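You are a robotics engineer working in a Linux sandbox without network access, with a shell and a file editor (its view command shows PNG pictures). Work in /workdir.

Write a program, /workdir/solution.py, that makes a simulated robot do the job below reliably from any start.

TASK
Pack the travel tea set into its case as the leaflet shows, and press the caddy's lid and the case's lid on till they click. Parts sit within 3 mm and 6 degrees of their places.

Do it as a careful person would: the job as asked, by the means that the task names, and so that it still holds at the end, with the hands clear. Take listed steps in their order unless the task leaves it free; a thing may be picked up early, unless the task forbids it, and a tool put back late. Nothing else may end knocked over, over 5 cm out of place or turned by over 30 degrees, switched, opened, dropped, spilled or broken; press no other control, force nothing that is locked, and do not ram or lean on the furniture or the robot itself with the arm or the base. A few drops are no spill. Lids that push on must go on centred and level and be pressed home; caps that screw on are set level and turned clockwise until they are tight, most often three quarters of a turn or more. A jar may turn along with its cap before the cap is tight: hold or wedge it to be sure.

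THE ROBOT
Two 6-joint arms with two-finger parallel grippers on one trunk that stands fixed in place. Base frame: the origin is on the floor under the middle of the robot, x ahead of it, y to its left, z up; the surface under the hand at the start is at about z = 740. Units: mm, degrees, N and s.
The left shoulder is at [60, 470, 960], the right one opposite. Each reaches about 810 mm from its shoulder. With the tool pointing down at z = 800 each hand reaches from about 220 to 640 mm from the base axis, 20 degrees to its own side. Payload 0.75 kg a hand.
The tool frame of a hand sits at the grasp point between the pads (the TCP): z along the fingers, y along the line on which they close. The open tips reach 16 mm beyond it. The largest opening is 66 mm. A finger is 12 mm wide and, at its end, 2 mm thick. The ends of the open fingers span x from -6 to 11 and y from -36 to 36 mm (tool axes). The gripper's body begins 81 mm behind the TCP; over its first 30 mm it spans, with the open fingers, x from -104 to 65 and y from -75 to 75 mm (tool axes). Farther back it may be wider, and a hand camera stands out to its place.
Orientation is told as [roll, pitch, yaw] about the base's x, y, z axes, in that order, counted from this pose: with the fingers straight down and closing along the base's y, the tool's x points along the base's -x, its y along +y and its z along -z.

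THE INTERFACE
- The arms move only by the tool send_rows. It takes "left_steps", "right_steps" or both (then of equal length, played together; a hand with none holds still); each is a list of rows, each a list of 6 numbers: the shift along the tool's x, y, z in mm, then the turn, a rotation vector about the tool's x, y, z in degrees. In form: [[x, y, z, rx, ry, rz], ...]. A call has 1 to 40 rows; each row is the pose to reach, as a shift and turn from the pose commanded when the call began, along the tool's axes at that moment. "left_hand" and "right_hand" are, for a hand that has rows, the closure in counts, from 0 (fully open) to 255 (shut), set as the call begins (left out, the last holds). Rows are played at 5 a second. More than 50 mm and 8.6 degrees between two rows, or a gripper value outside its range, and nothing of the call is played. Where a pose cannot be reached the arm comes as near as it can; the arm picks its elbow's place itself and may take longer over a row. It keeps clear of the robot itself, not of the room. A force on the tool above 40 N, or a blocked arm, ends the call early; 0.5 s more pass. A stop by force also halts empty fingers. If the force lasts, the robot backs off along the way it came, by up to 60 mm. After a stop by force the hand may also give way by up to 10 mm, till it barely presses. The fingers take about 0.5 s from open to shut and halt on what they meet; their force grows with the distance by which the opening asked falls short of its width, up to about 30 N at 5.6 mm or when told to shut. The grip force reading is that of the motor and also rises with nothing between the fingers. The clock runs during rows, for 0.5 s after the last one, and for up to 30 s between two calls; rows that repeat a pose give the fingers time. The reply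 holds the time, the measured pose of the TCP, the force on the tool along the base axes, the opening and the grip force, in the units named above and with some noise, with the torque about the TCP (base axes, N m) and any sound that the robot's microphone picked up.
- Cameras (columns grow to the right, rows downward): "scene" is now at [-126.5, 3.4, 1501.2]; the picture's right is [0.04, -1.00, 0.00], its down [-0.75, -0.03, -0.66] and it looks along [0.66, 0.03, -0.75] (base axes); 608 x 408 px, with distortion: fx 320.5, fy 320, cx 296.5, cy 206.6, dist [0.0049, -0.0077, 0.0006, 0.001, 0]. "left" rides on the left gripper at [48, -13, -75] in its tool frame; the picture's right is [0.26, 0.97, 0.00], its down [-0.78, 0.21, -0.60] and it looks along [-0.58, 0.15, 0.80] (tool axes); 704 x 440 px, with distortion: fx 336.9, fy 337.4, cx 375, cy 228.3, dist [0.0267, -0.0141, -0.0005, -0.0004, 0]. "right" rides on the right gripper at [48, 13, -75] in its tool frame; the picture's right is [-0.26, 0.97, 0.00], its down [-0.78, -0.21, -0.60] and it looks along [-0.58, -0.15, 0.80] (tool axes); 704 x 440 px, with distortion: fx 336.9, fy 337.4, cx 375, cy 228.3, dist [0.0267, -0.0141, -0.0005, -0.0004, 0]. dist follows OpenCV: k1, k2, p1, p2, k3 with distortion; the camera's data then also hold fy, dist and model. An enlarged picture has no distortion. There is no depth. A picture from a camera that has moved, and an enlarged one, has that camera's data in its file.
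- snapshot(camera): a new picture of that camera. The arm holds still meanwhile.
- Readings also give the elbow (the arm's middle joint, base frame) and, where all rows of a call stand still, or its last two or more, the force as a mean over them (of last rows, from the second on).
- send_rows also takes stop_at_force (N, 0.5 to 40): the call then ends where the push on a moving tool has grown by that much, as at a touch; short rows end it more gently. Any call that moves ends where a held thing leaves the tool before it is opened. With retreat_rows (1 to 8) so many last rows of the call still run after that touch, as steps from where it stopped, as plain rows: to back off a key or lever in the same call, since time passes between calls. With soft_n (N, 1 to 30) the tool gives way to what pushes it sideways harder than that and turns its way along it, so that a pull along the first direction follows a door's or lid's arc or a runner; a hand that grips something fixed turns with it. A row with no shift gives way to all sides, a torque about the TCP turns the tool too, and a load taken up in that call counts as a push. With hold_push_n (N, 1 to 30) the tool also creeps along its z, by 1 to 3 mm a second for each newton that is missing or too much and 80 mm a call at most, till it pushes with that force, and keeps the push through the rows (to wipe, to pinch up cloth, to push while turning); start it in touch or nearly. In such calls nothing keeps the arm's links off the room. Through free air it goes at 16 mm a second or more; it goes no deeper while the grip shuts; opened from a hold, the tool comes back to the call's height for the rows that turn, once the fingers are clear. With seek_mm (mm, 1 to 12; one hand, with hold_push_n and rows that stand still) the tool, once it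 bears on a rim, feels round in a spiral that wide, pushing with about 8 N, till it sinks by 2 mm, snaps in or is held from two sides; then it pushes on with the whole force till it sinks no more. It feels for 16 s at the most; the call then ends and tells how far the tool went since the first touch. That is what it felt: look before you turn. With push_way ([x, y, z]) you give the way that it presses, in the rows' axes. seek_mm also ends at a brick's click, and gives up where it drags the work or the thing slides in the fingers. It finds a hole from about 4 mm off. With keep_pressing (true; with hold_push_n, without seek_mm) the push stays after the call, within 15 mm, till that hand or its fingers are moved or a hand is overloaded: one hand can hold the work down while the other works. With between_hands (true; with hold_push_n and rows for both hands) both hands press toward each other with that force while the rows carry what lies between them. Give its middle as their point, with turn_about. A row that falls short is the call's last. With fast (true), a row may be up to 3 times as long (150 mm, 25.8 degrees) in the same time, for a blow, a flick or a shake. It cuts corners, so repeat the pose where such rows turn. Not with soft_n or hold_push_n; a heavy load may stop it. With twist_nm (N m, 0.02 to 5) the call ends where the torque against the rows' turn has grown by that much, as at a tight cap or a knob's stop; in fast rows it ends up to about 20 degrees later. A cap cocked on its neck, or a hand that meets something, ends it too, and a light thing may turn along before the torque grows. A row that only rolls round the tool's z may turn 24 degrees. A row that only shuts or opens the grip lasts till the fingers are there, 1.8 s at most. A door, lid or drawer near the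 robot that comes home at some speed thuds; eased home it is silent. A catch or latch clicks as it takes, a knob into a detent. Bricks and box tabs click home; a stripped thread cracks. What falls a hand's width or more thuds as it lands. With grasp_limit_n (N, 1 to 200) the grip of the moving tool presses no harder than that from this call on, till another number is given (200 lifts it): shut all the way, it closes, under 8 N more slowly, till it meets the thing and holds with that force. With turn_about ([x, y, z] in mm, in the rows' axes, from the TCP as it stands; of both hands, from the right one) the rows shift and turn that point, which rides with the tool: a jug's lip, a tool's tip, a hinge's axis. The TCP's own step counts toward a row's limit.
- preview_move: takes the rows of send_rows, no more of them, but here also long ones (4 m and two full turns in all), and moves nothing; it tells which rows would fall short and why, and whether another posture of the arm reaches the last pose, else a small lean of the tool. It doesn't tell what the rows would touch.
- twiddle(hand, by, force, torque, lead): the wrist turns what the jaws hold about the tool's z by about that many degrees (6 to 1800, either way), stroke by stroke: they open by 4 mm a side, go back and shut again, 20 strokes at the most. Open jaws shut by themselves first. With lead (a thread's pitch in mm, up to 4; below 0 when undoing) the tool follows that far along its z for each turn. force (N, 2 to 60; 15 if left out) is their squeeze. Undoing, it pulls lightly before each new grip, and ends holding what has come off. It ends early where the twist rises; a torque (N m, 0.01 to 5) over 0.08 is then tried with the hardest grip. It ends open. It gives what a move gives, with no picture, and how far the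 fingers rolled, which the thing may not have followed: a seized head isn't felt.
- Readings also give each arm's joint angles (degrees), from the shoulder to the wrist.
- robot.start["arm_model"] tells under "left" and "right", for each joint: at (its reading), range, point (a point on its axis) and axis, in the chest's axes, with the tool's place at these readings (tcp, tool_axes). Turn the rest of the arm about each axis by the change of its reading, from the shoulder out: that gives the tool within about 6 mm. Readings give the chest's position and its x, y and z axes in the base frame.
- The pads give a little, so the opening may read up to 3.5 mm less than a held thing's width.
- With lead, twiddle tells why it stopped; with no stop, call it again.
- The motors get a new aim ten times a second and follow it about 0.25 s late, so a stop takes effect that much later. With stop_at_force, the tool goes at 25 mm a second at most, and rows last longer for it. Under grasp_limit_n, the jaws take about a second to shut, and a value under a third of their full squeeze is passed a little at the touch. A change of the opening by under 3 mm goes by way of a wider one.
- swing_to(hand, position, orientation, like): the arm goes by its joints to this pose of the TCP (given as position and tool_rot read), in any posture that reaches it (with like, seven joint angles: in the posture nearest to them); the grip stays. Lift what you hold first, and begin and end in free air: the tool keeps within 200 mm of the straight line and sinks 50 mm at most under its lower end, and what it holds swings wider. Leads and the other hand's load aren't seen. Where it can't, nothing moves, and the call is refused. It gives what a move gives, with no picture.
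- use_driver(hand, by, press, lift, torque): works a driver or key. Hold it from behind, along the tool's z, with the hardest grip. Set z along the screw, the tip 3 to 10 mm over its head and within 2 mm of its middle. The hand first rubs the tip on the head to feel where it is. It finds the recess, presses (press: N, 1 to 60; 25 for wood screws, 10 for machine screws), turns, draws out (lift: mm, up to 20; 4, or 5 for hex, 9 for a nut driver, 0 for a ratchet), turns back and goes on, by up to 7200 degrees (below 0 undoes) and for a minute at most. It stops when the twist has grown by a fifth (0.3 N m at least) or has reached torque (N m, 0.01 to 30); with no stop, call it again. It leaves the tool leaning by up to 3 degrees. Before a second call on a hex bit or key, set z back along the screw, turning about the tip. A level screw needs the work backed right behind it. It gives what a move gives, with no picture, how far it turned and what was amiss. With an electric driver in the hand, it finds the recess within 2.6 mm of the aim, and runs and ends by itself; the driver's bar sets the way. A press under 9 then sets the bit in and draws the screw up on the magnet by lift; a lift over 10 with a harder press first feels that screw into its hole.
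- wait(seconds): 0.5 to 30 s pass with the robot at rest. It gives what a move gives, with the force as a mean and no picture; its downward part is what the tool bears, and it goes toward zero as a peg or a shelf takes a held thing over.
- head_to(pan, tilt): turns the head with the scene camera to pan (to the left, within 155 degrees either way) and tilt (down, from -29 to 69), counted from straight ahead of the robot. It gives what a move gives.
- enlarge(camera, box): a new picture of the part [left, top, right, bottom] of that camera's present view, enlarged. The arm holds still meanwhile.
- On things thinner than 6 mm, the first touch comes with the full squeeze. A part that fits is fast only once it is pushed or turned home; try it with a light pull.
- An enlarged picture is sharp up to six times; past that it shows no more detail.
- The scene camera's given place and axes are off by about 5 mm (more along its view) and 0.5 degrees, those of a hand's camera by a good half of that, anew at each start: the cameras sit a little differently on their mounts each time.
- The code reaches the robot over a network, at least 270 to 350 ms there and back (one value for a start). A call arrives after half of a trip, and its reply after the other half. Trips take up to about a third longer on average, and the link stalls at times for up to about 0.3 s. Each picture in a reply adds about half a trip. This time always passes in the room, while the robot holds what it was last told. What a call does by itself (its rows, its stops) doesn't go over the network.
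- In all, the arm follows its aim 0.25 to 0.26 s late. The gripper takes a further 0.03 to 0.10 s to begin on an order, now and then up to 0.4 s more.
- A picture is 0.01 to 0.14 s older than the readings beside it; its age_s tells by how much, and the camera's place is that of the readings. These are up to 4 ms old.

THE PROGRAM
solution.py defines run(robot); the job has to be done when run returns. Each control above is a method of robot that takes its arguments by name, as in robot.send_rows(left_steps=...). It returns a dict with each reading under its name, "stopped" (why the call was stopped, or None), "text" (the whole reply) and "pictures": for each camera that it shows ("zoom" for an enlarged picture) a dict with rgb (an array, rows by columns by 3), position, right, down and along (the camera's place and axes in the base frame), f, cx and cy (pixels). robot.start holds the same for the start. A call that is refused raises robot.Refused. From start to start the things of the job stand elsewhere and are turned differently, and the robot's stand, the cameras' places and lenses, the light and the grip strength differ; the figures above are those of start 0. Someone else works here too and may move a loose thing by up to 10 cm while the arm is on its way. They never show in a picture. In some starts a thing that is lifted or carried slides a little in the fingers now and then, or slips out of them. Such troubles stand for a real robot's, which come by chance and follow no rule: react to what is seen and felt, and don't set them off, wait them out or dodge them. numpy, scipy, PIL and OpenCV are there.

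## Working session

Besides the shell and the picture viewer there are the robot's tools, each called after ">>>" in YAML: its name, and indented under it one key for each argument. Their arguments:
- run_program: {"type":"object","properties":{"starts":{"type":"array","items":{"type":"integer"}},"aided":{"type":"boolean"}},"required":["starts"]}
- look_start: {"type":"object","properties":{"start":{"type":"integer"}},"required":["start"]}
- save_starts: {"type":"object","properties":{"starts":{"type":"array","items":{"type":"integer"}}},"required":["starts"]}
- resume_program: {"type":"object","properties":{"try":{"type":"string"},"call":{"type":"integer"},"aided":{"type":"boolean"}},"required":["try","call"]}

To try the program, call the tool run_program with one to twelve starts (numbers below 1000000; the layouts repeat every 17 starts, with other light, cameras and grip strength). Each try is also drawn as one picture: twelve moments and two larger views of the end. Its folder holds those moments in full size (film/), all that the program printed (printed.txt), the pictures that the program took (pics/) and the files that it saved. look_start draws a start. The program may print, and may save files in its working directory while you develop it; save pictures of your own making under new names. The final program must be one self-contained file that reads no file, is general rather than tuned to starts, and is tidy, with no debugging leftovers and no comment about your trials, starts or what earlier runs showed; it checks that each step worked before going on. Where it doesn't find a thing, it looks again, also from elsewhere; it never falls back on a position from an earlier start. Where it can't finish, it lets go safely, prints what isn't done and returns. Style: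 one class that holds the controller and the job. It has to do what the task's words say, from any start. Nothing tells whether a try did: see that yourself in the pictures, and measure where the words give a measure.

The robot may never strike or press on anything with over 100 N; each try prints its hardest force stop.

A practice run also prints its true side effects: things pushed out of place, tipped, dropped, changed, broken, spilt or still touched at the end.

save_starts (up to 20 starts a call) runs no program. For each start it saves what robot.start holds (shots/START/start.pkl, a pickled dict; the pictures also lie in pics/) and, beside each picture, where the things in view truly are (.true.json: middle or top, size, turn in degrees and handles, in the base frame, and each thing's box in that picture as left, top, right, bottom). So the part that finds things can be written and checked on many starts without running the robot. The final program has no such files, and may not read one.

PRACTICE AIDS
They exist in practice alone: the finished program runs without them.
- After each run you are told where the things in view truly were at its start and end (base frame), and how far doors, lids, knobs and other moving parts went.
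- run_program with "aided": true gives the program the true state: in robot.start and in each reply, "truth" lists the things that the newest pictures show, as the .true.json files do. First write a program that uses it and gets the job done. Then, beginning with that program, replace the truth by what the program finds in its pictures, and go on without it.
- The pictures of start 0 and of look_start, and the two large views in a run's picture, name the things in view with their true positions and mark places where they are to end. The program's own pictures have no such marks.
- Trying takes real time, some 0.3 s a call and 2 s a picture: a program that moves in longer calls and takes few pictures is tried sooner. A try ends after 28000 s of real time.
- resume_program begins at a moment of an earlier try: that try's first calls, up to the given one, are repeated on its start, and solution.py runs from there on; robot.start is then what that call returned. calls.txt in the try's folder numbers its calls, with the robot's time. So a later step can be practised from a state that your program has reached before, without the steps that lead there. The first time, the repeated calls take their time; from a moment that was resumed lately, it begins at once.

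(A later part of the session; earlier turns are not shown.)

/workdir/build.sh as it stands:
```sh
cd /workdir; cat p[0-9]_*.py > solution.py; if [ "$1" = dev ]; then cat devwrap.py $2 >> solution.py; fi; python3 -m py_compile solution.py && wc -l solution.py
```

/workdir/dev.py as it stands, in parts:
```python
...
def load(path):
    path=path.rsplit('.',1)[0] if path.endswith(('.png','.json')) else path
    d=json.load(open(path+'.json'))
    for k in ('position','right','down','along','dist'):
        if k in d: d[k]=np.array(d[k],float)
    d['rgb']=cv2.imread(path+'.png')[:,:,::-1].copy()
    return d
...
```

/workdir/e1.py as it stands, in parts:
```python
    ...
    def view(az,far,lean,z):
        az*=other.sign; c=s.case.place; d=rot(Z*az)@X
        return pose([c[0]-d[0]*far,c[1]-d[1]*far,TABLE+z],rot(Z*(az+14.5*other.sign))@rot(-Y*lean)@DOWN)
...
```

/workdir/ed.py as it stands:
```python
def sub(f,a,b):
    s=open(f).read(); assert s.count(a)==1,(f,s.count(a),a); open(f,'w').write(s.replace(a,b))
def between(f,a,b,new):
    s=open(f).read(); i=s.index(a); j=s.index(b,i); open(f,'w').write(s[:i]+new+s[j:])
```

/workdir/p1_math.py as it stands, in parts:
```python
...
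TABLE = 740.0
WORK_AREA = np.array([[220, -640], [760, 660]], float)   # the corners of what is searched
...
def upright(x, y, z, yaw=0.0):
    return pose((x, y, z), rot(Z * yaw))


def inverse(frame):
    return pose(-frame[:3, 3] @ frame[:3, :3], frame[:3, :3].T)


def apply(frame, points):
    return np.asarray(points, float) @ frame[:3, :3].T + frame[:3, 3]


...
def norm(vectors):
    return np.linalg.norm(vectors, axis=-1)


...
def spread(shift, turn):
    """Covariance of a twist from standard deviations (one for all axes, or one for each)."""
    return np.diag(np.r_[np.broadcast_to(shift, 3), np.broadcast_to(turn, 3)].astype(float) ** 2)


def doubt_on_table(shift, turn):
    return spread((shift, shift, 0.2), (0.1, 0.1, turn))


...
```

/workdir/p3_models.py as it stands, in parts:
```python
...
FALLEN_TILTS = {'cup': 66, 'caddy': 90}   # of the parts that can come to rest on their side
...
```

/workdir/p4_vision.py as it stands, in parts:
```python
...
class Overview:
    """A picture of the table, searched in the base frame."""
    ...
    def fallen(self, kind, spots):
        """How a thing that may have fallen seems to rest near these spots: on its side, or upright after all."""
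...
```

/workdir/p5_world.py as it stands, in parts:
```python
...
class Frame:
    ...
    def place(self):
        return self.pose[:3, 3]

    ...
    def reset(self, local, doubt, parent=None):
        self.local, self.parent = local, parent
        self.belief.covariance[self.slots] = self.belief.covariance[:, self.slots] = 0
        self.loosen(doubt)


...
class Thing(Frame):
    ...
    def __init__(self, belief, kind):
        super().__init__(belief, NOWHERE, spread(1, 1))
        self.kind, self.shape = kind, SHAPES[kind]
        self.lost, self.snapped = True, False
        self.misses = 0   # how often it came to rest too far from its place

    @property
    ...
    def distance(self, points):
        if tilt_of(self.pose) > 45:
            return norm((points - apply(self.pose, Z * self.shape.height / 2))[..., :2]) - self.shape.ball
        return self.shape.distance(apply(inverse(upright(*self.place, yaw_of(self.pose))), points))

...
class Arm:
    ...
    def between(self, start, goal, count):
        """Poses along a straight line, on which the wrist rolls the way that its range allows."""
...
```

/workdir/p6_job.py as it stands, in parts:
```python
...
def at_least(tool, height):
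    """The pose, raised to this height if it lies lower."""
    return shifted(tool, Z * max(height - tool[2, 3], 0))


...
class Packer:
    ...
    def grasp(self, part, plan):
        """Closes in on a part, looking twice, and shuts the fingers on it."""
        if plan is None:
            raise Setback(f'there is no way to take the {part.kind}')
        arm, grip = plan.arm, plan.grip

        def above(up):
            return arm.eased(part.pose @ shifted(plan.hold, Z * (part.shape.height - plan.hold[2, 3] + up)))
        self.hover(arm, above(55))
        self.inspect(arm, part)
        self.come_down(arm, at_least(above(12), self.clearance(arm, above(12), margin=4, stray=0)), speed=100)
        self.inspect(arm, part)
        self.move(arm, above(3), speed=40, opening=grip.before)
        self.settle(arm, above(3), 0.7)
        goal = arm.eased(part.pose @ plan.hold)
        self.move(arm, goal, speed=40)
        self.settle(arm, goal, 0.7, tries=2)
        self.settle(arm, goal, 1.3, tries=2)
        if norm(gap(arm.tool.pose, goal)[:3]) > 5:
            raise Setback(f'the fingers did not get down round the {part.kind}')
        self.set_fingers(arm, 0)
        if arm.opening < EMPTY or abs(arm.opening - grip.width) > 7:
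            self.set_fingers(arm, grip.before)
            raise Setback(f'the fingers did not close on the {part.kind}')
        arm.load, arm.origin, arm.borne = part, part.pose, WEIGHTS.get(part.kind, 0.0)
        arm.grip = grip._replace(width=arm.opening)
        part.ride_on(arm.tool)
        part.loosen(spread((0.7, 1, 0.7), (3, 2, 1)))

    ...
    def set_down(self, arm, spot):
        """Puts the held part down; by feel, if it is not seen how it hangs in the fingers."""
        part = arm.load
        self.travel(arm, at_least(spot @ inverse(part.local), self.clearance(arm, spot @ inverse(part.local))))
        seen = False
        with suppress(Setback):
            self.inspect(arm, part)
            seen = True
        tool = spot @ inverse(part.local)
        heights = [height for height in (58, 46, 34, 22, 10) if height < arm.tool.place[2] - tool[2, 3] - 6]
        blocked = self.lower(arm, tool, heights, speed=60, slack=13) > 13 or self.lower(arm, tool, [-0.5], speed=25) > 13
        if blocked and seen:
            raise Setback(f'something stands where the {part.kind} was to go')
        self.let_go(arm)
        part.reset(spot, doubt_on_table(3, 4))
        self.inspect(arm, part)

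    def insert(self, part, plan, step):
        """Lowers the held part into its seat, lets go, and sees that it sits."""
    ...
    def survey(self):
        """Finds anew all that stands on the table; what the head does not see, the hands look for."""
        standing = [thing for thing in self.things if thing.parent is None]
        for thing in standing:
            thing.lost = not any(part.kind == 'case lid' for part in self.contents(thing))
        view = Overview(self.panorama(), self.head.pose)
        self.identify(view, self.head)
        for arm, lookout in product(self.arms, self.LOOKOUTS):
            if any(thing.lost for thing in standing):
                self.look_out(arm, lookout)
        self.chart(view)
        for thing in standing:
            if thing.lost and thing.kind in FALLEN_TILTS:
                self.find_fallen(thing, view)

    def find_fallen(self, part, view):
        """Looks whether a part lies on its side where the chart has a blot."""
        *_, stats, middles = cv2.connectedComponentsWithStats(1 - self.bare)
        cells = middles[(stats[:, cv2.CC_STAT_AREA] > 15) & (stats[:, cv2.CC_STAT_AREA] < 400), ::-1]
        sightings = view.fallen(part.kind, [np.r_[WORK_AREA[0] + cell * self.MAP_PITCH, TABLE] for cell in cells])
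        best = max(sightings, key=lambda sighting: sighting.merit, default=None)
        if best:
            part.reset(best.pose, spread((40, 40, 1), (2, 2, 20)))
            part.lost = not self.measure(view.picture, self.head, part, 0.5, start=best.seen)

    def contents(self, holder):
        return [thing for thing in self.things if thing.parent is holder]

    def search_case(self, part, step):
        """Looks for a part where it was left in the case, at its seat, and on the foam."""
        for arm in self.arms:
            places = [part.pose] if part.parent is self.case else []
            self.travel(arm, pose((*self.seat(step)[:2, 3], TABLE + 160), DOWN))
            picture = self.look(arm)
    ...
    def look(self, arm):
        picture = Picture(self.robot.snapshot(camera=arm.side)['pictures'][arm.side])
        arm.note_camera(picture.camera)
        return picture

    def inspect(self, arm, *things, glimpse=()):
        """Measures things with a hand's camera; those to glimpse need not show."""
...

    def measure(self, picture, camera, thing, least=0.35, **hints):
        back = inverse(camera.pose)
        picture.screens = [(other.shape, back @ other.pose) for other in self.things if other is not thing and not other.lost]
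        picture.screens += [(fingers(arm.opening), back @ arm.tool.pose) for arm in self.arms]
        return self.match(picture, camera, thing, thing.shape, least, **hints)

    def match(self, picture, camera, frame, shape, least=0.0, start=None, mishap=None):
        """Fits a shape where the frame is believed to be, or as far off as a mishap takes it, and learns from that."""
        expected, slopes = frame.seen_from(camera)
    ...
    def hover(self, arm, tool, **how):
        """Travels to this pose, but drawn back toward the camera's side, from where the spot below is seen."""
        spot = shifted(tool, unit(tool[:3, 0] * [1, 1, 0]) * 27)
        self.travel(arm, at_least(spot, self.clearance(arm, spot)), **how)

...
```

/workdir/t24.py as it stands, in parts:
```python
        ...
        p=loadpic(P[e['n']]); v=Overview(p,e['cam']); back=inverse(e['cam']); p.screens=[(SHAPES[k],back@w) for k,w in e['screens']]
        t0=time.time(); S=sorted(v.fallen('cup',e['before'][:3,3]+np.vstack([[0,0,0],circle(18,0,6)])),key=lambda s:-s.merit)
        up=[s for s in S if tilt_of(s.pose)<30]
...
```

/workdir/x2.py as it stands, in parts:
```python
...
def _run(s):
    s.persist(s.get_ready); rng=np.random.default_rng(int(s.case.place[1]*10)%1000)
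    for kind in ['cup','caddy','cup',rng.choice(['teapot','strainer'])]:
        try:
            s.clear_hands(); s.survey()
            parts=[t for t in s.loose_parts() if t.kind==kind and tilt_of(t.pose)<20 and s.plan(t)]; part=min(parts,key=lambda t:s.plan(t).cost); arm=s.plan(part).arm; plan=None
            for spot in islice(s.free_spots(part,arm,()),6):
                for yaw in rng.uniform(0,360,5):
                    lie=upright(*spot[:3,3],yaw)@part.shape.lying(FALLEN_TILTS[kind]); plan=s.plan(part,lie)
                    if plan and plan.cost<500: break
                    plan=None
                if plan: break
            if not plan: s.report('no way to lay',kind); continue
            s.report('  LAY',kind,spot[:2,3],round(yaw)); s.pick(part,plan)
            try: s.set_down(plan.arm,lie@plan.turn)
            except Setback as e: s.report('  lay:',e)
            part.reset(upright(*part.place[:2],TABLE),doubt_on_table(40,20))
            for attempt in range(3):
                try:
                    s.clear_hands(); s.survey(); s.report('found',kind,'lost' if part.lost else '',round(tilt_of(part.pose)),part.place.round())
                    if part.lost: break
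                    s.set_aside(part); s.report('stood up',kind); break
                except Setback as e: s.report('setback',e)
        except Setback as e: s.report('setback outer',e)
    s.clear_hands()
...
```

```bash
cd /workdir && cat p1_math.py | head -40; cat p3_models.py; cat lib.py
```

```text
"""Packs the travel tea set into its case, in the order of the leaflet.

Lengths are in mm and angles in degrees. A pose is a 4 x 4 matrix in the base frame; a part's
own frame lies in the middle of its underside, with z up.
"""
from collections import Counter, namedtuple
from contextlib import suppress
from itertools import islice, permutations, product, takewhile

import cv2
import numpy as np
from scipy.linalg import block_diag
from scipy.ndimage import maximum_filter1d
from scipy.signal import correlate
from scipy.spatial import KDTree
from scipy.spatial.transform import Rotation

X, Y, Z = np.eye(3)
RAD = np.pi / 180
TABLE = 740.0
WORK_AREA = np.array([[220, -640], [760, 660]], float)   # the corners of what is searched


# ---------------------------------------------------------------- poses

def rot(vector):
    return cv2.Rodrigues(np.asarray(vector, float) * RAD)[0]


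def rotvec(matrix):
    return Rotation.from_matrix(matrix[:3, :3]).as_rotvec(degrees=True)


def pose(position=(0, 0, 0), rotation=np.eye(3)):
    result = np.eye(4)
    result[:3, :3], result[:3, 3] = rotation, position
    return result


def upright(x, y, z, yaw=0.0):

FOAM_TOP = 38.0
WELLS = {'pot': (-61, 20.5, 37, 8), 'cups 1': (12, 33, 25, 14.5), 'cups 2': (72, 33, 25, 14.5),
         'persimmon': (16, -32, 20, 24), 'caddy': (72, -30, 23, 8)}   # x, y, radius, floor
SLOT = (-56, -42, 44, 12, 31)                                         # x, y, half length, half width, floor

SHAPES = {
    'case': Shell(
        [ring(r, FOAM_TOP, 1, centre=(x, y), count=round(1.5 * r)) for x, y, r, _ in WELLS.values()]
        + [rectangle(*SLOT[2:4], FOAM_TOP, 1, centre=SLOT[:2], corner=2),
           rectangle(105, 65, FOAM_TOP, -1, corner=7, pitch=5)],
        [rectangle(106.5, 66.5, 30, -1, corner=8, pitch=5), rectangle(109.7, 69.7, 0.3, corner=10, pitch=8)],
        30, FOAM_TOP, lambda p: in_block(p, 104, 64, FOAM_TOP - 1) | in_block(p, 109, 69, 29, 9), period=360),
    'pitcher': Round(
        [(0, 0), (34, 0), (36, 2), (36, 55), (33.5, 55), (33.5, 4), (0, 4)],
        [ring(35, 54, 0, 1.2), ring(35, 54, 0, -1.2)], clear=True),
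    'teapot': Round(
        [(0, 0), (30, 0), (32.5, 3), (32.5, 36), (37, 36), (37, 46), (33.5, 46), (33.5, 39), (29.5, 39), (29.5, 4), (0, 4)],
        [ring(36.4, 45.3, -1, 0.5), ring(33.4, 45.8, 1), ring(29.4, 38.8, 1)], [((32.5, 4), (32.5, 34))]),
    'strainer': Round(
        [(0, 0), (28.5, 0), (28.5, 28), (32.5, 28), (32.5, 30), (25.5, 30), (25.5, 3), (0, 3)],
        [ring(32.5, 30, -1), ring(25.5, 30, 1)], [((28.5, 2), (28.5, 26))]),
    'teapot lid': Round(
        [(0, 0), (24, 0), (24, 6), (32.5, 6), (32.5, 8), (6, 15), (5, 18), (7.5, 20), (7.5, 26), (6, 28), (0, 28)],
        [ring(32, 7.5, -1, 0.5), ring(7, 27.2, 0, count=24)]),
    'cup': Round(
        [(0, 0), (15, 0), (15, 3), (17, 3), (26, 30), (24.3, 30), (15.3, 5), (0, 5)],
        [ring(25.3, 29.4, -1, 0.5)], [((17, 3), (26, 30))]),
    'caddy': Round(
        [(0, 0), (22, 0), (22, 50), (19.3, 50), (19.3, 57.7), (0, 57.7)],
        [ring(18.35, 57.7, 1), ring(22, 50.2), ring(21.9, 0.4)], [((21.9, 2), (21.9, 48))]),
    'caddy lid': Round(
        [(0, 0), (22.4, 0), (22.4, 14.5), (21, 16), (0, 16)],
        [ring(20.9, 16.2), ring(22.3, 14.4), ring(22.3, 0.3)], [((22.3, 1), (22.3, 14))]),
    'persimmon': Fruit(18.9, 30, ring(7.2, 14.7, 0, 11.7), slant=3.2, calyx=28.1),
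    'scoop': Shape(
        [line((-42, y, 17), (42, y, 17), Y * way, -1, pitch=3) for y, way in ((11, 1), (8.5, -1), (-8.5, 1), (-11, -1))]
        + [line((x, y - 1, 17), (x, y + 1, 17), X * np.sign(x), -1, pitch=0.5) for x in (-43, 43) for y in (-9.75, 9.75)]
        + [trough_end(x, radius) for x in (-43, 43) for radius in (8.5, 11)],
        45, 17, lambda p: in_block(p, 42.7, 11, 16.7) & (np.abs(np.hypot(p[..., 1], np.minimum(p[..., 2] - 11, 0)) - 9.75) < 1),
        box=(43, 11), period=180),
    'case lid': Shell(
        [rectangle(109.7, 69.7, 68.6, corner=9, pitch=7), rectangle(110, 70, 0.3, corner=9, pitch=8),
         rectangle(43, 6.8, 90.2, 0, 2, corner=1, pitch=3)]
        + [rectangle(30.2, 10.2, 68.6, -1, centre=(0, y), corner=1, pitch=2.5) for y in (-42.1, 42.1)],
        [rectangle(109.7, 69.7, 0.3, corner=10, pitch=5), rectangle(109.7, 69.7, 68.6, corner=10, pitch=12)],
        68, 92, lambda p: in_block(p, 109, 69, 67.8, 9) | in_block(p, 44, 8, 91), period=180),
}
FALLEN_TILTS = {'cup': 66, 'caddy': 90}   # of the parts that can come to rest on their side

# Spots on each thing that show from above, their shade against the table's, and how much it varies.
Colour = namedtuple('Colour', 'spots shade leeway')
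COLOURS = {
    'case': Colour([(x, y, FOAM_TOP) for x, y in [(-100, -20), (-100, 58), (-60, -23), (-20, -15), (-20, 55), (-6, -58),
                                                  (42, 0), (42, 58), (44, -56), (98, -58), (100, 0)]],
                   (0.34, -0.35, 0.2), (0.07, 0.07, 0.25)),
    'case lid': Colour(list(product((-90, -65, 65, 90), (-45, 0, 45), [68])), (0.14, 0.16, -0.13), (0.06, 0.05, 0.25)),
    'pitcher': Colour(circle(35, 54), (0.27, -0.29, 0), (0.12, 0.12, 0.4)),
    'teapot': Colour(circle(35, 46), (0.02, 0.01, 0.33), (0.05, 0.05, 0.2)),
    'strainer': Colour(circle(29, 30), (0.19, 0.09, 0.57), (0.06, 0.06, 0.22)),
    'teapot lid': Colour(circle(22, 10), (0.01, 0, 0.4), (0.05, 0.05, 0.2)),
    'cup': Colour(circle(16, 29), (0.18, 0.07, 0.2), (0.05, 0.05, 0.3)),
    'caddy': Colour(circle(10, 57), (0.66, -0.93, -1.35), (0.25, 0.3, 0.5)),
    'caddy lid': Colour(circle(12, 16), (0.27, -0.2, 0.25), (0.13, 0.3, 0.55)),
    'persimmon': Colour(circle(14, 20), (0.63, -0.33, -0.15), (0.17, 0.14, 0.3)),
    'scoop': Colour(list(product((-35, -15, 15, 35), (-6, 0, 6), [17])), (0.31, -0.22, -0.37), (0.09, 0.09, 0.35)),
}


def fingers(opening):
    """The two fingers, about the point between their tips; their inner faces draw apart toward the hand."""
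    def solid(points):
        back, x, y = -points[..., 2], points[..., 0], np.abs(points[..., 1]) - opening / 2
        bulge = np.clip(back - 42, 0, 12) * 0.85
        return ((back > -1) & (back < 85) & (y > 0.1 * back - 1) & (y < np.minimum(2.5 + 0.46 * back, 28))
                & (x > -6.2 - 0.37 * back) & (x < np.minimum(6 + 0.19 * back + bulge, 27)))

    def spot(x, y, back):
        return [x, side * (y + opening / 2), -back]
    edges = []
    for side in (-1, 1):
        edges += [line(spot(5.2, 1.75, 1), spot(11.5, 16.9, 34), X + side * Y, 1, pitch=1.5),
                  line(spot(-5.5, 0.1, 1), spot(-17.7, 3.5, 34), -X - side * Y, 1, pitch=1.5),
                  line(spot(-4.5, 0, 0), spot(4.4, 0, 0), Z - side * Y, 1, pitch=0.5)]
    return Shape(edges, 64, -84, solid, hollow=True)


def hand_points(opening):
    """Points on the outside of the fingers and under the gripper's body."""
    finger = [(x, side * (opening / 2 + y), -back)
              for back in (0, 8, 16, 28, 42, 60, 80) for side in (-1, 1)
              for x in (-6 - 0.37 * back, 0, 6 + 0.3 * back) for y in (0.1 * back, min(2 + 0.46 * back, 28))]
    body = [(x, y, -z) for x in np.linspace(-108, 62, 8) for y in np.linspace(-75, 75, 7) for z in (95, 127)]
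    return np.array(finger + body + [(52, y, -82) for y in (-25, 0, 25)], float)
import glob,pickle,json,time
exec(''.join(open(f).read() for f in sorted(glob.glob('/workdir/p[0-9]_*.py'))))
np.set_printoptions(suppress=True,linewidth=170,precision=2)
NAMES={'fitted travel case':'case','glass pitcher':'pitcher','travel teapot':'teapot','china strainer':'strainer','travel teapot lid':'teapot lid','travel cup':'cup','pocket caddy':'caddy','clay persimmon':'persimmon','bamboo leaf scoop':'scoop','pocket caddy lid':'caddy lid','travel case lid':'case lid'}
def tpose(t): return upright(t['centre'][0],t['centre'][1],t['foot_top_z'][0],t['yaw'])
def draw(P,items,scale=2,crop=None,pad=25):
    im=cv2.resize(P.rgb[:,:,::-1],None,fx=scale,fy=scale,interpolation=cv2.INTER_CUBIC); allp=[]
    for shape,frame,col in items:
        e=P.visible_edges(shape,frame)
        if len(e)==0: continue
        px=P.trace(e,frame)[0]; allp.append(px)
        for u,v in px: cv2.circle(im,(int(((u+.5)*scale-.5)*8),int(((v+.5)*scale-.5)*8)),9,col,-1,cv2.LINE_AA,3)
    if crop and allp:
        p=np.vstack(allp); lo=np.maximum(p.min(0)-pad,0)*scale; hi=(p.max(0)+pad)*scale
        im=im[int(lo[1]):int(hi[1]),int(lo[0]):int(hi[0])]; k=crop/max(im.shape[:2]); im=cv2.resize(im,None,fx=k,fy=k,interpolation=cv2.INTER_AREA if k<1 else cv2.INTER_CUBIC)
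    return im
def grid(ims,cols,out):
    h=max(i.shape[0] for i in ims); w=max(i.shape[1] for i in ims); M=np.zeros(((len(ims)+cols-1)//cols*h,cols*w,3),np.uint8)
    for k,i in enumerate(ims): M[k//cols*h:k//cols*h+i.shape[0],k%cols*w:k%cols*w+i.shape[1]]=i
    cv2.imwrite(out,M)
def survey_log(n):
    return pickle.load(open(glob.glob(f'/workdir/runs/01[56]_start{n}/log.pkl')[0],'rb'))
def picfiles(run):
    C=pickle.load(open(f'/workdir/runs/{run}/calls.pkl','rb')); ns=[c[0] for c in C if c[1] in('snapshot','enlarge')]
    F=sorted(glob.glob(f'/workdir/runs/{run}/pics/*.png'),key=lambda f:int(f.split('/')[-1].split('_')[0])); F=[f for f in F if int(f.split('/')[-1].split('_')[0])>0]
    return ns,F[len(F)-len(ns):]
def loadpic(f):
    d=json.load(open(f[:-4]+'.json')); d['rgb']=cv2.imread(f)[:,:,::-1].copy(); return Picture(d)
def pic(run,n): return dict(zip(*picfiles(run)))[n]
def sheet(run,ns,cols=2,scale=1,box=None,out='v/a.png'):
    P=dict(zip(*picfiles(run))); ims=[cv2.imread(P[n]) for n in ns]
    if box: ims=[i[box[1]:box[3],box[0]:box[2]] for i in ims]
    grid([cv2.resize(i,None,fx=scale,fy=scale,interpolation=cv2.INTER_CUBIC if scale>1 else cv2.INTER_AREA) for i in ims],cols,out)
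```

```bash
cd /workdir && cat > e_.py <<'EOF'
from ed import *
f='p6_job.py'
between(f,"        for thing in standing:\n            if thing.lost and thing.kind in FALLEN_TILTS:","    def contents(self, holder):",'''        for thing in standing:
            if thing.kind in FALLEN_TILTS and thing.lost:
                self.find_fallen(thing, view, self.head, self.blots(thing.shape.radius))
            if thing.kind in FALLEN_TILTS and thing.shaken and not thing.lost:
                self.examine(thing)

    def blots(self, height):
        """Where something that is not accounted for lies, if its middle is this high."""
        *_, stats, middles = cv2.connectedComponentsWithStats(1 - self.bare)
        cells = middles[(stats[:, cv2.CC_STAT_AREA] > 15) & (stats[:, cv2.CC_STAT_AREA] < 400), ::-1]
        spots = WORK_AREA[0] + cells * self.MAP_PITCH
        return spots + (self.head.place[:2] - spots) * height / (self.head.place[2] - TABLE)

    def examine(self, part):
        """Looks from close by whether a part stands or lies; from afar the two are much alike."""
        plan = self.plan(part, ignore=self.things)
        if plan:
            arm = plan.arm
            self.hover(arm, at_least(part.pose @ plan.hold, part.top + 55))
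            self.find_fallen(part, Overview(self.look(arm), arm.camera.pose), arm.camera, [part.middle])

    def find_fallen(self, part, view, camera, spots):
        """Takes the way of resting near one of these spots that matches the view best."""
        self.screen(view.picture, camera, part)
        best = max(view.fallen(part.kind, spots), key=lambda sighting: sighting.merit, default=None)
        if best and best.merit > 0.5:
            part.reset(best.pose, spread((40, 40, 1), (2, 2, 20)))
            part.lost = not self.measure(view.picture, camera, part, start=best.seen)

''')
sub(f,'''    def measure(self, picture, camera, thing, least=0.35, **hints):
        back = inverse(camera.pose)
''','''    def measure(self, picture, camera, thing, least=0.35, **hints):
        self.screen(picture, camera, thing)
        return self.match(picture, camera, thing, thing.shape, least, **hints)

    def screen(self, picture, camera, thing):
        """Tells a picture what may hide the thing."""
        back = inverse(camera.pose)
''')
sub(f,'''for arm in self.arms]
        return self.match(picture, camera, thing, thing.shape, least, **hints)
''','''for arm in self.arms]
''')
sub(f,'''        arm, grip = plan.arm, plan.grip

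        def above''','''        arm, grip = plan.arm, plan.grip
        part.shaken = True

        def above''')
sub(f,'''        part.reset(spot, doubt_on_table(3, 4))
        self.inspect(arm, part)
''','''        part.reset(spot, doubt_on_table(3, 4))
        self.inspect(arm, part)
        part.shaken = False
''')
f='p5_world.py'
sub(f,'''        self.misses = 0   # how often it came to rest too far from its place
''','''        self.shaken = False   # whether a hand has been at it, so that it may have fallen over
        self.misses = 0       # how often it came to rest too far from its place

    @property
    def middle(self):
        return apply(self.pose, Z * self.shape.height / 2)
''')
sub(f,"norm((points - apply(self.pose, Z * self.shape.height / 2))[..., :2])","norm((points - self.middle)[..., :2])")
sub('x2.py',"part.reset(upright(*part.place[:2],TABLE),doubt_on_table(40,20))","part.reset(upright(*part.place[:2],TABLE),doubt_on_table(40,20)); part.shaken=True")
EOF
python3 e_.py && sed -i "s/np.vstack(\[\[0,0,0\],circle(18,0,6)\])/np.zeros((1,3))/" t24.py && OMP_NUM_THREADS=1 python3 t24.py; cat dry.py | head -50; cat dryall.sh
```

```text
029_start86 61 was 0.31 best 0.67 tilt 67 [ 3.41 -2.6  -0.06] upright 0.34 off [-9.3   2.06] 1.1s
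029_start86 72 was 0.32 best 0.67 tilt 67 [ 3.22 -2.49 -0.16] upright 0.34 off [-9.11  2.02] 1.1s
029_start86 83 was 0.28 best 0.67 tilt 67 [ 3.36 -2.65 -0.1 ] upright 0.33 off [-9.25  2.18] 1.1s
029_start87 298 was 0.56 best 0.68 tilt 66 [-9.53  6.92  0.97] upright 0.54 off [11.8   6.36] 1.6s
029_start87 316 was 0.14 best 0.54 tilt 67 [-9.63  6.42  0.37] upright 0.19 off [-7.48 -8.02] 1.4s
029_start87 337 was 0.57 best 0.68 tilt 66 [-9.55  6.77  1.07] upright 0.54 off [-7.57 -8.38] 1.6s
029_start90 312 was 0.19 best 0.72 tilt 66 [8.08 5.46 0.69] upright 0.13 off [-3.92 -7.97] 1.6s
029_start90 351 was 0.20 best 0.71 tilt 67 [7.59 5.88 0.63] upright 0.14 off [-3.48 -8.3 ] 1.5s
029_start90 390 was 0.20 best 0.72 tilt 66 [7.92 5.13 0.84] upright 0.13 off [-3.74 -7.51] 1.3s
# kinematic dry run of the planner on saved surveys (perfect perception)
import sys
from lib import *
Arm.order_for=lambda s,j,w,f=0: s.chain(j)[0]
class Fake:
    class Refused(Exception): pass
    def __init__(s):
        s.start=pickle.load(open('/workdir/shots/0/start.pkl','rb')); B=Belief(); s.a={h:Arm(B,h,s.start) for h in('left','right')}; s.T={h:s.a[h].reading(s.start) for h in s.a}; s.w={h:66 for h in s.a}; s.t=0; s.shut=0; s.heard=None
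    def reply(s):
        r=dict(time=s.t,stopped=None,text='',heard=s.heard)
        for h in s.a:
            r[h+'_position']=s.T[h][:3,3]; r[h+'_tool_rot']=Rotation.from_matrix(s.T[h][:3,:3]@DOWN).as_euler('xyz',degrees=True); r[h+'_joint angles']=np.insert(s.a[h].solve(s.T[h]),2,0); r[h+'_gripper_width']=s.w[h]; r[h+'_wrist_force']=r[h+'_ft_torque']=[0,0,0]
        return r
    def head_to(s,**k): return s.reply()
    def swing_to(s,hand,position,orientation): s.T[hand]=pose(position,DOWN); s.t+=1.5; return s.reply()
    def send_rows(s,**k):
        for h in s.a:
            if h+'_steps' in k:
                R=np.array(k[h+'_steps']); assert len(R)<=40; P=[pose()]+[pose(r[:3],rot(r[3:])) for r in R]
                for a,b in zip(P,P[1:]): assert norm(gap(a,b)[:3])<50 and norm(gap(a,b)[3:])<8.6
                s.T[h]=s.T[h]@P[-1]; s.t+=len(R)*.2+.9
                if h+'_hand' in k: s.w[h]=66*(1-k[h+'_hand']/255) if k[h+'_hand']<255 else s.shut
        return s.reply()
class Dry(Packer):
    def __init__(s,n):
        super().__init__(Fake()); s.d=survey_log(n); s.out=[]
        import lib; lib.print=lambda *a: a[0].startswith('Packed') or s.out.append(' '.join(a))
    def match(s,*a,**k): return True
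    def look(s,a): return None
    def measure(s,*a,**k): return True
    def inspect(s,*a,**k): s.robot.t+=.6
    def look_out(s,*a): pass
    def press(s,*a): s.robot.heard='snap'; super().press(*a); s.robot.heard=None
    def survey(s):
        if s.bare is not None: return
        P=stitched(s.d['tiles']); s.head.local=P.camera
        for t in s.d['truth']:
            if t['name'] in NAMES:
                o=[o for o in s.things if o.lost and o.kind==NAMES[t['name']]][0]; o.reset(tpose(t),spread(1,1)); o.lost=False
        s.chart(Overview(P,P.camera))
    def set_down(s,arm,spot): s.out[-1]+=f'>{spot[0,3]:.0f},{spot[1,3]:.0f}'; super().set_down(arm,spot)
    def grasp(s,part,plan):
        if plan:
            s.robot.shut=plan.grip.width; w=part.pose@plan.hold; sk=norm(gap(w,plan.arm.eased(w))[3:])
            s.out.append(f"{''.join(x[:3] for x in part.kind.split())}:{plan.arm.side[0]}{plan.lean}"+(f"~{sk:.0f}" if sk>.5 else '')+(f"({plan.cost-plan.lean**2/10:.0f})" if plan.cost-plan.lean**2/10>30 else ''))
        super().grasp(part,plan)
if __name__=='__main__':
  for n in map(int,sys.argv[1:]):
    t0=time.time(); D=Dry(n); D.run(); print(n,f'{D.robot.t:.0f}s cpu {time.time()-t0:.0f}',' '.join(D.out),flush=True)
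export OMP_NUM_THREADS=1; python3 dry.py 17 18 19 20 21 22 23 24 25 > /tmp/a.txt 2>&1 & python3 dry.py 26 27 28 29 30 31 32 33 > /tmp/b.txt 2>&1; wait; cat /tmp/a.txt /tmp/b.txt
```

```bash
cd /workdir && bash build.sh dev x2.py
```

```text
1814 solution.py
```

>>> run_program:
  starts: [226,227,228,229,230,231]
  aided: true

```text
start 226: the program crashed; ended at 617 s after 287 calls; force stops 0; side effects: none; picture: runs/037_start226/film.png
truly, at the start (base frame, mm): fitted travel case middle [500.0, -47.0, 759.0], turned -77.0 degrees; glass pitcher middle [319.0, -221.0, 767.0], turned -51.0 degrees; travel teapot middle [318.0, -390.0, 763.0], turned -109.0 degrees; china strainer middle [401.0, -506.0, 755.0], turned 66.0 degrees; travel teapot lid middle [340.0, -89.0, 754.0], turned -47.0 degrees; travel cup middle [516.0, 128.0, 755.0], turned -105.0 degrees; travel cup middle [530.0, 209.0, 755.0], turned -3.0 degrees; travel cup middle [541.0, 344.0, 755.0], turned -10.0 degrees; travel cup middle [421.0, 168.0, 755.0], turned -55.0 degrees; travel cup middle [354.0, 30.0, 755.0], turned 72.0 degrees; travel cup middle [568.0, 439.0, 755.0], turned -9.0 degrees; pocket caddy middle [275.0, 15.0, 769.0], turned -60.0 degrees; clay persimmon middle [337.0, 401.0, 755.0], turned -152.0 degrees; bamboo leaf scoop middle [301.0, 153.0, 748.0], turned 37.0 degrees; pocket caddy lid middle [360.0, 272.0, 748.0], turned -91.0 degrees; travel case lid middle [569.0, -310.0, 786.0], turned -155.0 degrees
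truly, at the end (base frame, mm): fitted travel case middle [500.0, -47.0, 759.0], turned -77.0 degrees; glass pitcher middle [319.0, -221.0, 767.0], turned -51.0 degrees; travel teapot middle [318.0, -390.0, 763.0], turned -109.0 degrees; china strainer middle [401.0, -506.0, 755.0], turned 66.0 degrees; travel teapot lid middle [340.0, -89.0, 754.0], turned -47.0 degrees; travel cup middle [516.0, 128.0, 755.0], turned -105.0 degrees; travel cup middle [530.0, 209.0, 755.0], turned -3.0 degrees; travel cup middle [540.0, 344.0, 755.0], turned -7.0 degrees; travel cup middle [421.0, 168.0, 755.0], turned -55.0 degrees; travel cup middle [440.0, 319.0, 755.0], turned 125.0 degrees; travel cup middle [568.0, 439.0, 755.0], turned -9.0 degrees; pocket caddy middle [281.0, 77.0, 769.0], turned -60.0 degrees; clay persimmon middle [337.0, 401.0, 755.0], turned -152.0 degrees; bamboo leaf scoop middle [463.0, 420.0, 748.0], turned -7.0 degrees; pocket caddy lid middle [360.0, 272.0, 748.0], turned -91.0 degrees; travel case lid middle [569.0, -310.0, 786.0], turned -155.0 degrees
[46] setback outer the cup is not where it was
[127] found caddy  90 [276. -42. 762.]
[186] stood up caddy
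[256] found cup  66 [453. 268. 753.]
[278] stood up cup
Traceback (most recent call last):
  File "solution.py", line 1783, in run
    try: d.run()
         ~~~~~^^
  File "solution.py", line 1797, in _run
    lie=upright(*spot[:3,3],yaw)@part.shape.lying(FALLEN_TILTS[kind]); plan=s.plan(part,lie)
                                                  ~~~~~~~~~~~~^^^^^^
KeyError: np.str_('strainer')

start 227: the program crashed; ended at 491 s after 260 calls; force stops 0; side effects: none; picture: runs/037_start227/film.png
truly, at the start (base frame, mm): fitted travel case middle [525.0, 30.0, 759.0], turned -90.0 degrees; glass pitcher middle [377.0, -173.0, 767.0], turned -104.0 degrees; travel teapot middle [349.0, -301.0, 763.0], turned 18.0 degrees; china strainer middle [409.0, -466.0, 755.0], turned 14.0 degrees; travel teapot lid middle [380.0, -8.0, 754.0], turned 59.0 degrees; travel cup middle [492.0, 195.0, 755.0], turned 103.0 degrees; travel cup middle [586.0, 302.0, 755.0], turned -178.0 degrees; travel cup middle [559.0, 427.0, 755.0], turned -1.0 degrees; travel cup middle [315.0, 222.0, 755.0], turned -12.0 degrees; travel cup middle [388.0, 475.0, 755.0], turned -120.0 degrees; travel cup middle [493.0, 279.0, 755.0], turned 74.0 degrees; pocket caddy middle [408.0, 120.0, 769.0], turned 133.0 degrees; clay persimmon middle [408.0, 319.0, 755.0], turned -82.0 degrees; bamboo leaf scoop middle [335.0, 126.0, 748.0], turned -70.0 degrees; pocket caddy lid middle [336.0, 345.0, 748.0], turned 54.0 degrees; travel case lid middle [597.0, -243.0, 786.0], turned 44.0 degrees
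truly, at the end (base frame, mm): fitted travel case middle [525.0, 30.0, 759.0], turned -90.0 degrees; glass pitcher middle [377.0, -173.0, 767.0], turned -104.0 degrees; travel teapot middle [349.0, -301.0, 763.0], turned 18.0 degrees; china strainer middle [409.0, -466.0, 755.0], turned 14.0 degrees; travel teapot lid middle [380.0, -8.0, 754.0], turned 59.0 degrees; travel cup middle [492.0, 195.0, 755.0], turned 103.0 degrees; travel cup middle [586.0, 302.0, 755.0], turned -178.0 degrees; travel cup middle [559.0, 427.0, 755.0], turned -1.0 degrees; travel cup middle [403.0, 233.0, 755.0], turned 89.0 degrees; travel cup middle [388.0, 475.0, 755.0], turned -120.0 degrees; travel cup middle [493.0, 279.0, 755.0], turned 74.0 degrees; pocket caddy middle [472.0, 362.0, 769.0], turned 162.0 degrees; clay persimmon middle [408.0, 319.0, 755.0], turned -82.0 degrees; bamboo leaf scoop middle [335.0, 126.0, 748.0], turned -70.0 degrees; pocket caddy lid middle [336.0, 345.0, 748.0], turned 54.0 degrees; travel case lid middle [597.0, -243.0, 786.0], turned 44.0 degrees
[65] found cup  1 [372. 238. 740.]
[88] stood up cup
[159] found caddy  90 [431. 143. 761.]
[181] stood up caddy
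[223] found cup  66 [399. 237. 753.]
[251] stood up cup
Traceback (most recent call last):
  File "solution.py", line 1783, in run
    try: d.run()
         ~~~~~^^
  File "solution.py", line 1797, in _run
    lie=upright(*spot[:3,3],yaw)@part.shape.lying(FALLEN_TILTS[kind]); plan=s.plan(part,lie)
                                                  ~~~~~~~~~~~~^^^^^^
KeyError: np.str_('teapot')

start 228: the program crashed; ended at 666 s after 279 calls; force stops 0; side effects: none; picture: runs/037_start228/film.png
truly, at the start (base frame, mm): fitted travel case middle [554.0, 16.0, 759.0], turned -100.0 degrees; glass pitcher middle [465.0, -224.0, 767.0], turned 165.0 degrees; travel teapot middle [369.0, -338.0, 763.0], turned -172.0 degrees; china strainer middle [391.0, -447.0, 755.0], turned -132.0 degrees; travel teapot lid middle [396.0, -109.0, 754.0], turned 154.0 degrees; travel cup middle [321.0, 99.0, 755.0], turned 18.0 degrees; travel cup middle [550.0, 209.0, 755.0], turned 178.0 degrees; travel cup middle [556.0, 303.0, 755.0], turned -170.0 degrees; travel cup middle [544.0, 464.0, 755.0], turned 25.0 degrees; travel cup middle [405.0, 167.0, 755.0], turned 177.0 degrees; travel cup middle [441.0, 322.0, 755.0], turned 169.0 degrees; pocket caddy middle [300.0, -110.0, 769.0], turned 2.0 degrees; clay persimmon middle [372.0, 445.0, 755.0], turned 113.0 degrees; bamboo leaf scoop middle [344.0, 9.0, 748.0], turned -46.0 degrees; pocket caddy lid middle [628.0, 421.0, 748.0], turned -17.0 degrees; travel case lid middle [616.0, -318.0, 786.0], turned -102.0 degrees
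truly, at the end (base frame, mm): fitted travel case middle [554.0, 16.0, 759.0], turned -100.0 degrees; glass pitcher middle [465.0, -224.0, 767.0], turned 165.0 degrees; travel teapot middle [369.0, -338.0, 763.0], turned -172.0 degrees; china strainer middle [391.0, -447.0, 755.0], turned -132.0 degrees; travel teapot lid middle [396.0, -109.0, 754.0], turned 154.0 degrees; travel cup middle [321.0, 99.0, 755.0], turned 18.0 degrees; travel cup middle [550.0, 209.0, 755.0], turned 178.0 degrees; travel cup middle [556.0, 303.0, 755.0], turned -170.0 degrees; travel cup middle [556.0, 464.0, 759.0], turned -66.0 degrees; travel cup middle [405.0, 167.0, 755.0], turned 177.0 degrees; travel cup middle [441.0, 322.0, 755.0], turned 169.0 degrees; pocket caddy middle [401.0, 47.0, 769.0], turned 144.0 degrees; clay persimmon middle [372.0, 445.0, 755.0], turned 113.0 degrees; bamboo leaf scoop middle [344.0, 9.0, 748.0], turned -46.0 degrees; pocket caddy lid middle [628.0, 421.0, 748.0], turned -17.0 degrees; travel case lid middle [616.0, -318.0, 786.0], turned -102.0 degrees
[69] found cup  66 [555. 472. 753.]
[88] stood up cup
[158] found caddy  89 [306. -90. 761.]
[180] stood up caddy
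[244] found cup lost 0 [545. 461. 740.]
Traceback (most recent call last):
  File "solution.py", line 1783, in run
    try: d.run()
         ~~~~~^^
  File "solution.py", line 1797, in _run
    lie=upright(*spot[:3,3],yaw)@part.shape.lying(FALLEN_TILTS[kind]); plan=s.plan(part,lie)
                                                  ~~~~~~~~~~~~^^^^^^
KeyError: np.str_('strainer')

start 229: the program crashed; ended at 997 s after 384 calls; force stops 0; side effects: none; picture: runs/037_start229/film.png
truly, at the start (base frame, mm): fitted travel case middle [459.0, 82.0, 759.0], turned 87.0 degrees; glass pitcher middle [372.0, -157.0, 767.0], turned 40.0 degrees; travel teapot middle [429.0, -357.0, 763.0], turned -104.0 degrees; china strainer middle [303.0, -277.0, 755.0], turned 105.0 degrees; travel teapot lid middle [275.0, 61.0, 754.0], turned 168.0 degrees; travel cup middle [592.0, 486.0, 755.0], turned -14.0 degrees; travel cup middle [375.0, 559.0, 755.0], turned 22.0 degrees; travel cup middle [508.0, 248.0, 755.0], turned 9.0 degrees; travel cup middle [281.0, -30.0, 755.0], turned 85.0 degrees; travel cup middle [472.0, 337.0, 755.0], turned 26.0 degrees; travel cup middle [300.0, 365.0, 755.0], turned 97.0 degrees; pocket caddy middle [379.0, 409.0, 769.0], turned 94.0 degrees; clay persimmon middle [385.0, 303.0, 755.0], turned -46.0 degrees; bamboo leaf scoop middle [353.0, 236.0, 748.0], turned 168.0 degrees; pocket caddy lid middle [551.0, 574.0, 748.0], turned -68.0 degrees; travel case lid middle [585.0, -195.0, 786.0], turned -12.0 degrees
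truly, at the end (base frame, mm): fitted travel case middle [459.0, 82.0, 759.0], turned 87.0 degrees; glass pitcher middle [372.0, -157.0, 767.0], turned 40.0 degrees; travel teapot middle [429.0, -357.0, 763.0], turned -104.0 degrees; china strainer middle [303.0, -277.0, 755.0], turned 105.0 degrees; travel teapot lid middle [275.0, 61.0, 754.0], turned 168.0 degrees; travel cup middle [592.0, 486.0, 755.0], turned -14.0 degrees; travel cup middle [375.0, 559.0, 755.0], turned 22.0 degrees; travel cup middle [508.0, 248.0, 755.0], turned 9.0 degrees; travel cup middle [281.0, -30.0, 755.0], turned 85.0 degrees; travel cup middle [566.0, 319.0, 755.0], turned -134.0 degrees; travel cup middle [300.0, 365.0, 755.0], turned 97.0 degrees; pocket caddy middle [476.0, 403.0, 762.0], turned 87.0 degrees; clay persimmon middle [385.0, 303.0, 755.0], turned -46.0 degrees; bamboo leaf scoop middle [353.0, 236.0, 748.0], turned 168.0 degrees; pocket caddy lid middle [551.0, 574.0, 748.0], turned -68.0 degrees; travel case lid middle [585.0, -195.0, 786.0], turned -12.0 degrees
[91] found cup  68 [478. 329. 753.]
[118] stood up cup
[186] found caddy  90 [ 703. -287.  762.]
[186] setback the caddy is out of reach
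[221] found caddy lost 90 [ 702. -288.  762.]
[323] found cup  66 [567. 324. 753.]
[345] stood up cup
Traceback (most recent call last):
  File "solution.py", line 1783, in run
    try: d.run()
         ~~~~~^^
  File "solution.py", line 1797, in _run
    lie=upright(*spot[:3,3],yaw)@part.shape.lying(FALLEN_TILTS[kind]); plan=s.plan(part,lie)
                                                  ~~~~~~~~~~~~^^^^^^
KeyError: np.str_('teapot')

start 230: the program crashed; ended at 883 s after 343 calls; force stops 0; side effects: none; picture: runs/037_start230/film.png
truly, at the start (base frame, mm): fitted travel case middle [500.0, -68.0, 759.0], turned -92.0 degrees; glass pitcher middle [365.0, -192.0, 767.0], turned -11.0 degrees; travel teapot middle [358.0, -308.0, 763.0], turned -110.0 degrees; china strainer middle [393.0, -465.0, 755.0], turned 145.0 degrees; travel teapot lid middle [367.0, -48.0, 754.0], turned 158.0 degrees; travel cup middle [439.0, 137.0, 755.0], turned 166.0 degrees; travel cup middle [587.0, 182.0, 755.0], turned 123.0 degrees; travel cup middle [588.0, 345.0, 755.0], turned 68.0 degrees; travel cup middle [672.0, -87.0, 755.0], turned -2.0 degrees; travel cup middle [558.0, 472.0, 755.0], turned 143.0 degrees; travel cup middle [468.0, 357.0, 755.0], turned -178.0 degrees; pocket caddy middle [392.0, 253.0, 769.0], turned 56.0 degrees; clay persimmon middle [314.0, 259.0, 755.0], turned -137.0 degrees; bamboo leaf scoop middle [489.0, 231.0, 748.0], turned 9.0 degrees; pocket caddy lid middle [354.0, 130.0, 748.0], turned -2.0 degrees; travel case lid middle [605.0, -370.0, 786.0], turned 20.0 degrees
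truly, at the end (base frame, mm): fitted travel case middle [500.0, -68.0, 759.0], turned -92.0 degrees; glass pitcher middle [365.0, -192.0, 767.0], turned -11.0 degrees; travel teapot middle [358.0, -308.0, 763.0], turned -110.0 degrees; china strainer middle [393.0, -465.0, 755.0], turned 145.0 degrees; travel teapot lid middle [367.0, -48.0, 754.0], turned 158.0 degrees; travel cup middle [439.0, 137.0, 755.0], turned 166.0 degrees; travel cup middle [587.0, 182.0, 755.0], turned 123.0 degrees; travel cup middle [585.0, 348.0, 759.0], turned -170.0 degrees; travel cup middle [672.0, -87.0, 755.0], turned -2.0 degrees; travel cup middle [558.0, 472.0, 755.0], turned 143.0 degrees; travel cup middle [469.0, 354.0, 759.0], turned 110.0 degrees; pocket caddy middle [374.0, 46.0, 769.0], turned -143.0 degrees; clay persimmon middle [314.0, 259.0, 755.0], turned -137.0 degrees; bamboo leaf scoop middle [487.0, 239.0, 748.0], turned 21.0 degrees; pocket caddy lid middle [354.0, 130.0, 748.0], turned -2.0 degrees; travel case lid middle [605.0, -370.0, 786.0], turned 20.0 degrees
[88] found cup lost 0 [595. 333. 740.]
[192] found caddy  90 [361. 209. 762.]
[214] stood up caddy
[308] found cup lost 0 [462. 362. 740.]
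Traceback (most recent call last):
  File "solution.py", line 1783, in run
    try: d.run()
         ~~~~~^^
  File "solution.py", line 1797, in _run
    lie=upright(*spot[:3,3],yaw)@part.shape.lying(FALLEN_TILTS[kind]); plan=s.plan(part,lie)
                                                  ~~~~~~~~~~~~^^^^^^
KeyError: np.str_('strainer')

start 231: the program crashed; ended at 1499 s after 503 calls; force stops 0; side effects: none; picture: runs/037_start231/film.png
truly, at the start (base frame, mm): fitted travel case middle [556.0, 7.0, 759.0], turned 94.0 degrees; glass pitcher middle [403.0, -211.0, 767.0], turned 139.0 degrees; travel teapot middle [368.0, -336.0, 763.0], turned -76.0 degrees; china strainer middle [471.0, -478.0, 755.0], turned -151.0 degrees; travel teapot lid middle [381.0, -30.0, 754.0], turned 68.0 degrees; travel cup middle [523.0, 176.0, 755.0], turned -103.0 degrees; travel cup middle [317.0, 123.0, 755.0], turned -92.0 degrees; travel cup middle [394.0, 72.0, 755.0], turned 7.0 degrees; travel cup middle [411.0, 183.0, 755.0], turned 43.0 degrees; travel cup middle [467.0, 297.0, 755.0], turned -162.0 degrees; travel cup middle [447.0, 388.0, 755.0], turned 180.0 degrees; pocket caddy middle [341.0, -115.0, 769.0], turned 119.0 degrees; clay persimmon middle [338.0, 404.0, 755.0], turned 52.0 degrees; bamboo leaf scoop middle [634.0, 202.0, 748.0], turned -96.0 degrees; pocket caddy lid middle [587.0, 353.0, 748.0], turned -152.0 degrees; travel case lid middle [621.0, -335.0, 786.0], turned 7.0 degrees
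truly, at the end (base frame, mm): fitted travel case middle [556.0, 7.0, 759.0], turned 94.0 degrees; glass pitcher middle [403.0, -211.0, 767.0], turned 139.0 degrees; travel teapot middle [368.0, -336.0, 763.0], turned -76.0 degrees; china strainer middle [471.0, -478.0, 755.0], turned -151.0 degrees; travel teapot lid middle [381.0, -30.0, 754.0], turned 68.0 degrees; travel cup middle [523.0, 176.0, 755.0], turned -103.0 degrees; travel cup middle [317.0, 123.0, 755.0], turned -92.0 degrees; travel cup middle [394.0, 72.0, 755.0], turned 7.0 degrees; travel cup middle [411.0, 182.0, 759.0], turned -168.0 degrees; travel cup middle [467.0, 297.0, 755.0], turned -162.0 degrees; travel cup middle [465.0, 390.0, 759.0], turned -161.0 degrees; pocket caddy middle [340.0, -118.0, 762.0], turned -160.0 degrees; clay persimmon middle [338.0, 404.0, 755.0], turned 52.0 degrees; bamboo leaf scoop middle [634.0, 202.0, 748.0], turned -96.0 degrees; pocket caddy lid middle [587.0, 353.0, 748.0], turned -152.0 degrees; travel case lid middle [621.0, -335.0, 786.0], turned 7.0 degrees
[88] found cup lost 0 [459. 399. 740.]
[186] found caddy  89 [ 354. -148.  761.]
[189] setback the left arm fell short
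[228] found caddy  89 [ 354. -148.  761.]
[231] setback the left arm fell short
[270] found caddy  89 [ 354. -147.  761.]
[273] setback the left arm fell short
[378] found cup  66 [ 335. -122.  754.]
[380] setback the cup is not where it was
[421] found cup  66 [ 335. -122.  754.]
[423] setback the cup is not where it was
[464] found cup  65 [ 337. -128.  754.]
[466] setback the cup is not where it was
Traceback (most recent call last):
  File "solution.py", line 1783, in run
    try: d.run()
         ~~~~~^^
  File "solution.py", line 1797, in _run
    lie=upright(*spot[:3,3],yaw)@part.shape.lying(FALLEN_TILTS[kind]); plan=s.plan(part,lie)
                                                  ~~~~~~~~~~~~^^^^^^
KeyError: np.str_('strainer')
```

```bash
cd /workdir && cat > t25.py <<'EOF'
from lib import *
import sys
for run in sorted(glob.glob('runs/'+sys.argv[1]+'*')):
    C=pickle.load(open(f'{run}/calls.pkl','rb')); seen=set()
    for c in C:
        if c[1]=='snapshot' and c[2]['camera']=='scene':
            for t in c[3].get('truth',[]):
                if t['tilt']>20:
                    k=(t['name'],round(t['centre'][0]/8),round(t['centre'][1]/8))
                    if k not in seen: seen.add(k); print(run[-3:],c[0],t['name'],t['centre'],t['tilt'],t.get('foot_top_z'))
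EOF
python3 t25.py 037
```

```text
226 91 pocket caddy [281.0, -13.0, 762.0] 90 [732.0, 792.0]
226 220 travel cup [449.0, 254.0, 759.0] 67 [725.0, 793.0]
227 122 pocket caddy [399.0, 135.0, 762.0] 90 [736.0, 788.0]
227 215 travel cup [386.0, 229.0, 759.0] 66 [720.0, 798.0]
228 55 travel cup [543.0, 462.0, 759.0] 66 [723.0, 796.0]
228 122 pocket caddy [321.0, -66.0, 762.0] 91 [730.0, 793.0]
228 212 travel cup [556.0, 464.0, 759.0] 66 [728.0, 791.0]
229 55 travel cup [468.0, 335.0, 759.0] 67 [725.0, 793.0]
229 154 pocket caddy [476.0, 403.0, 762.0] 90 [736.0, 788.0]
229 285 travel cup [560.0, 329.0, 759.0] 66 [723.0, 796.0]
230 56 travel cup [585.0, 348.0, 759.0] 66 [725.0, 793.0]
230 154 pocket caddy [386.0, 203.0, 762.0] 90 [740.0, 784.0]
230 276 travel cup [469.0, 354.0, 759.0] 66 [722.0, 797.0]
231 56 travel cup [465.0, 390.0, 759.0] 66 [720.0, 799.0]
231 150 pocket caddy [340.0, -118.0, 762.0] 90 [731.0, 793.0]
231 340 travel cup [411.0, 182.0, 759.0] 66 [726.0, 793.0]
```

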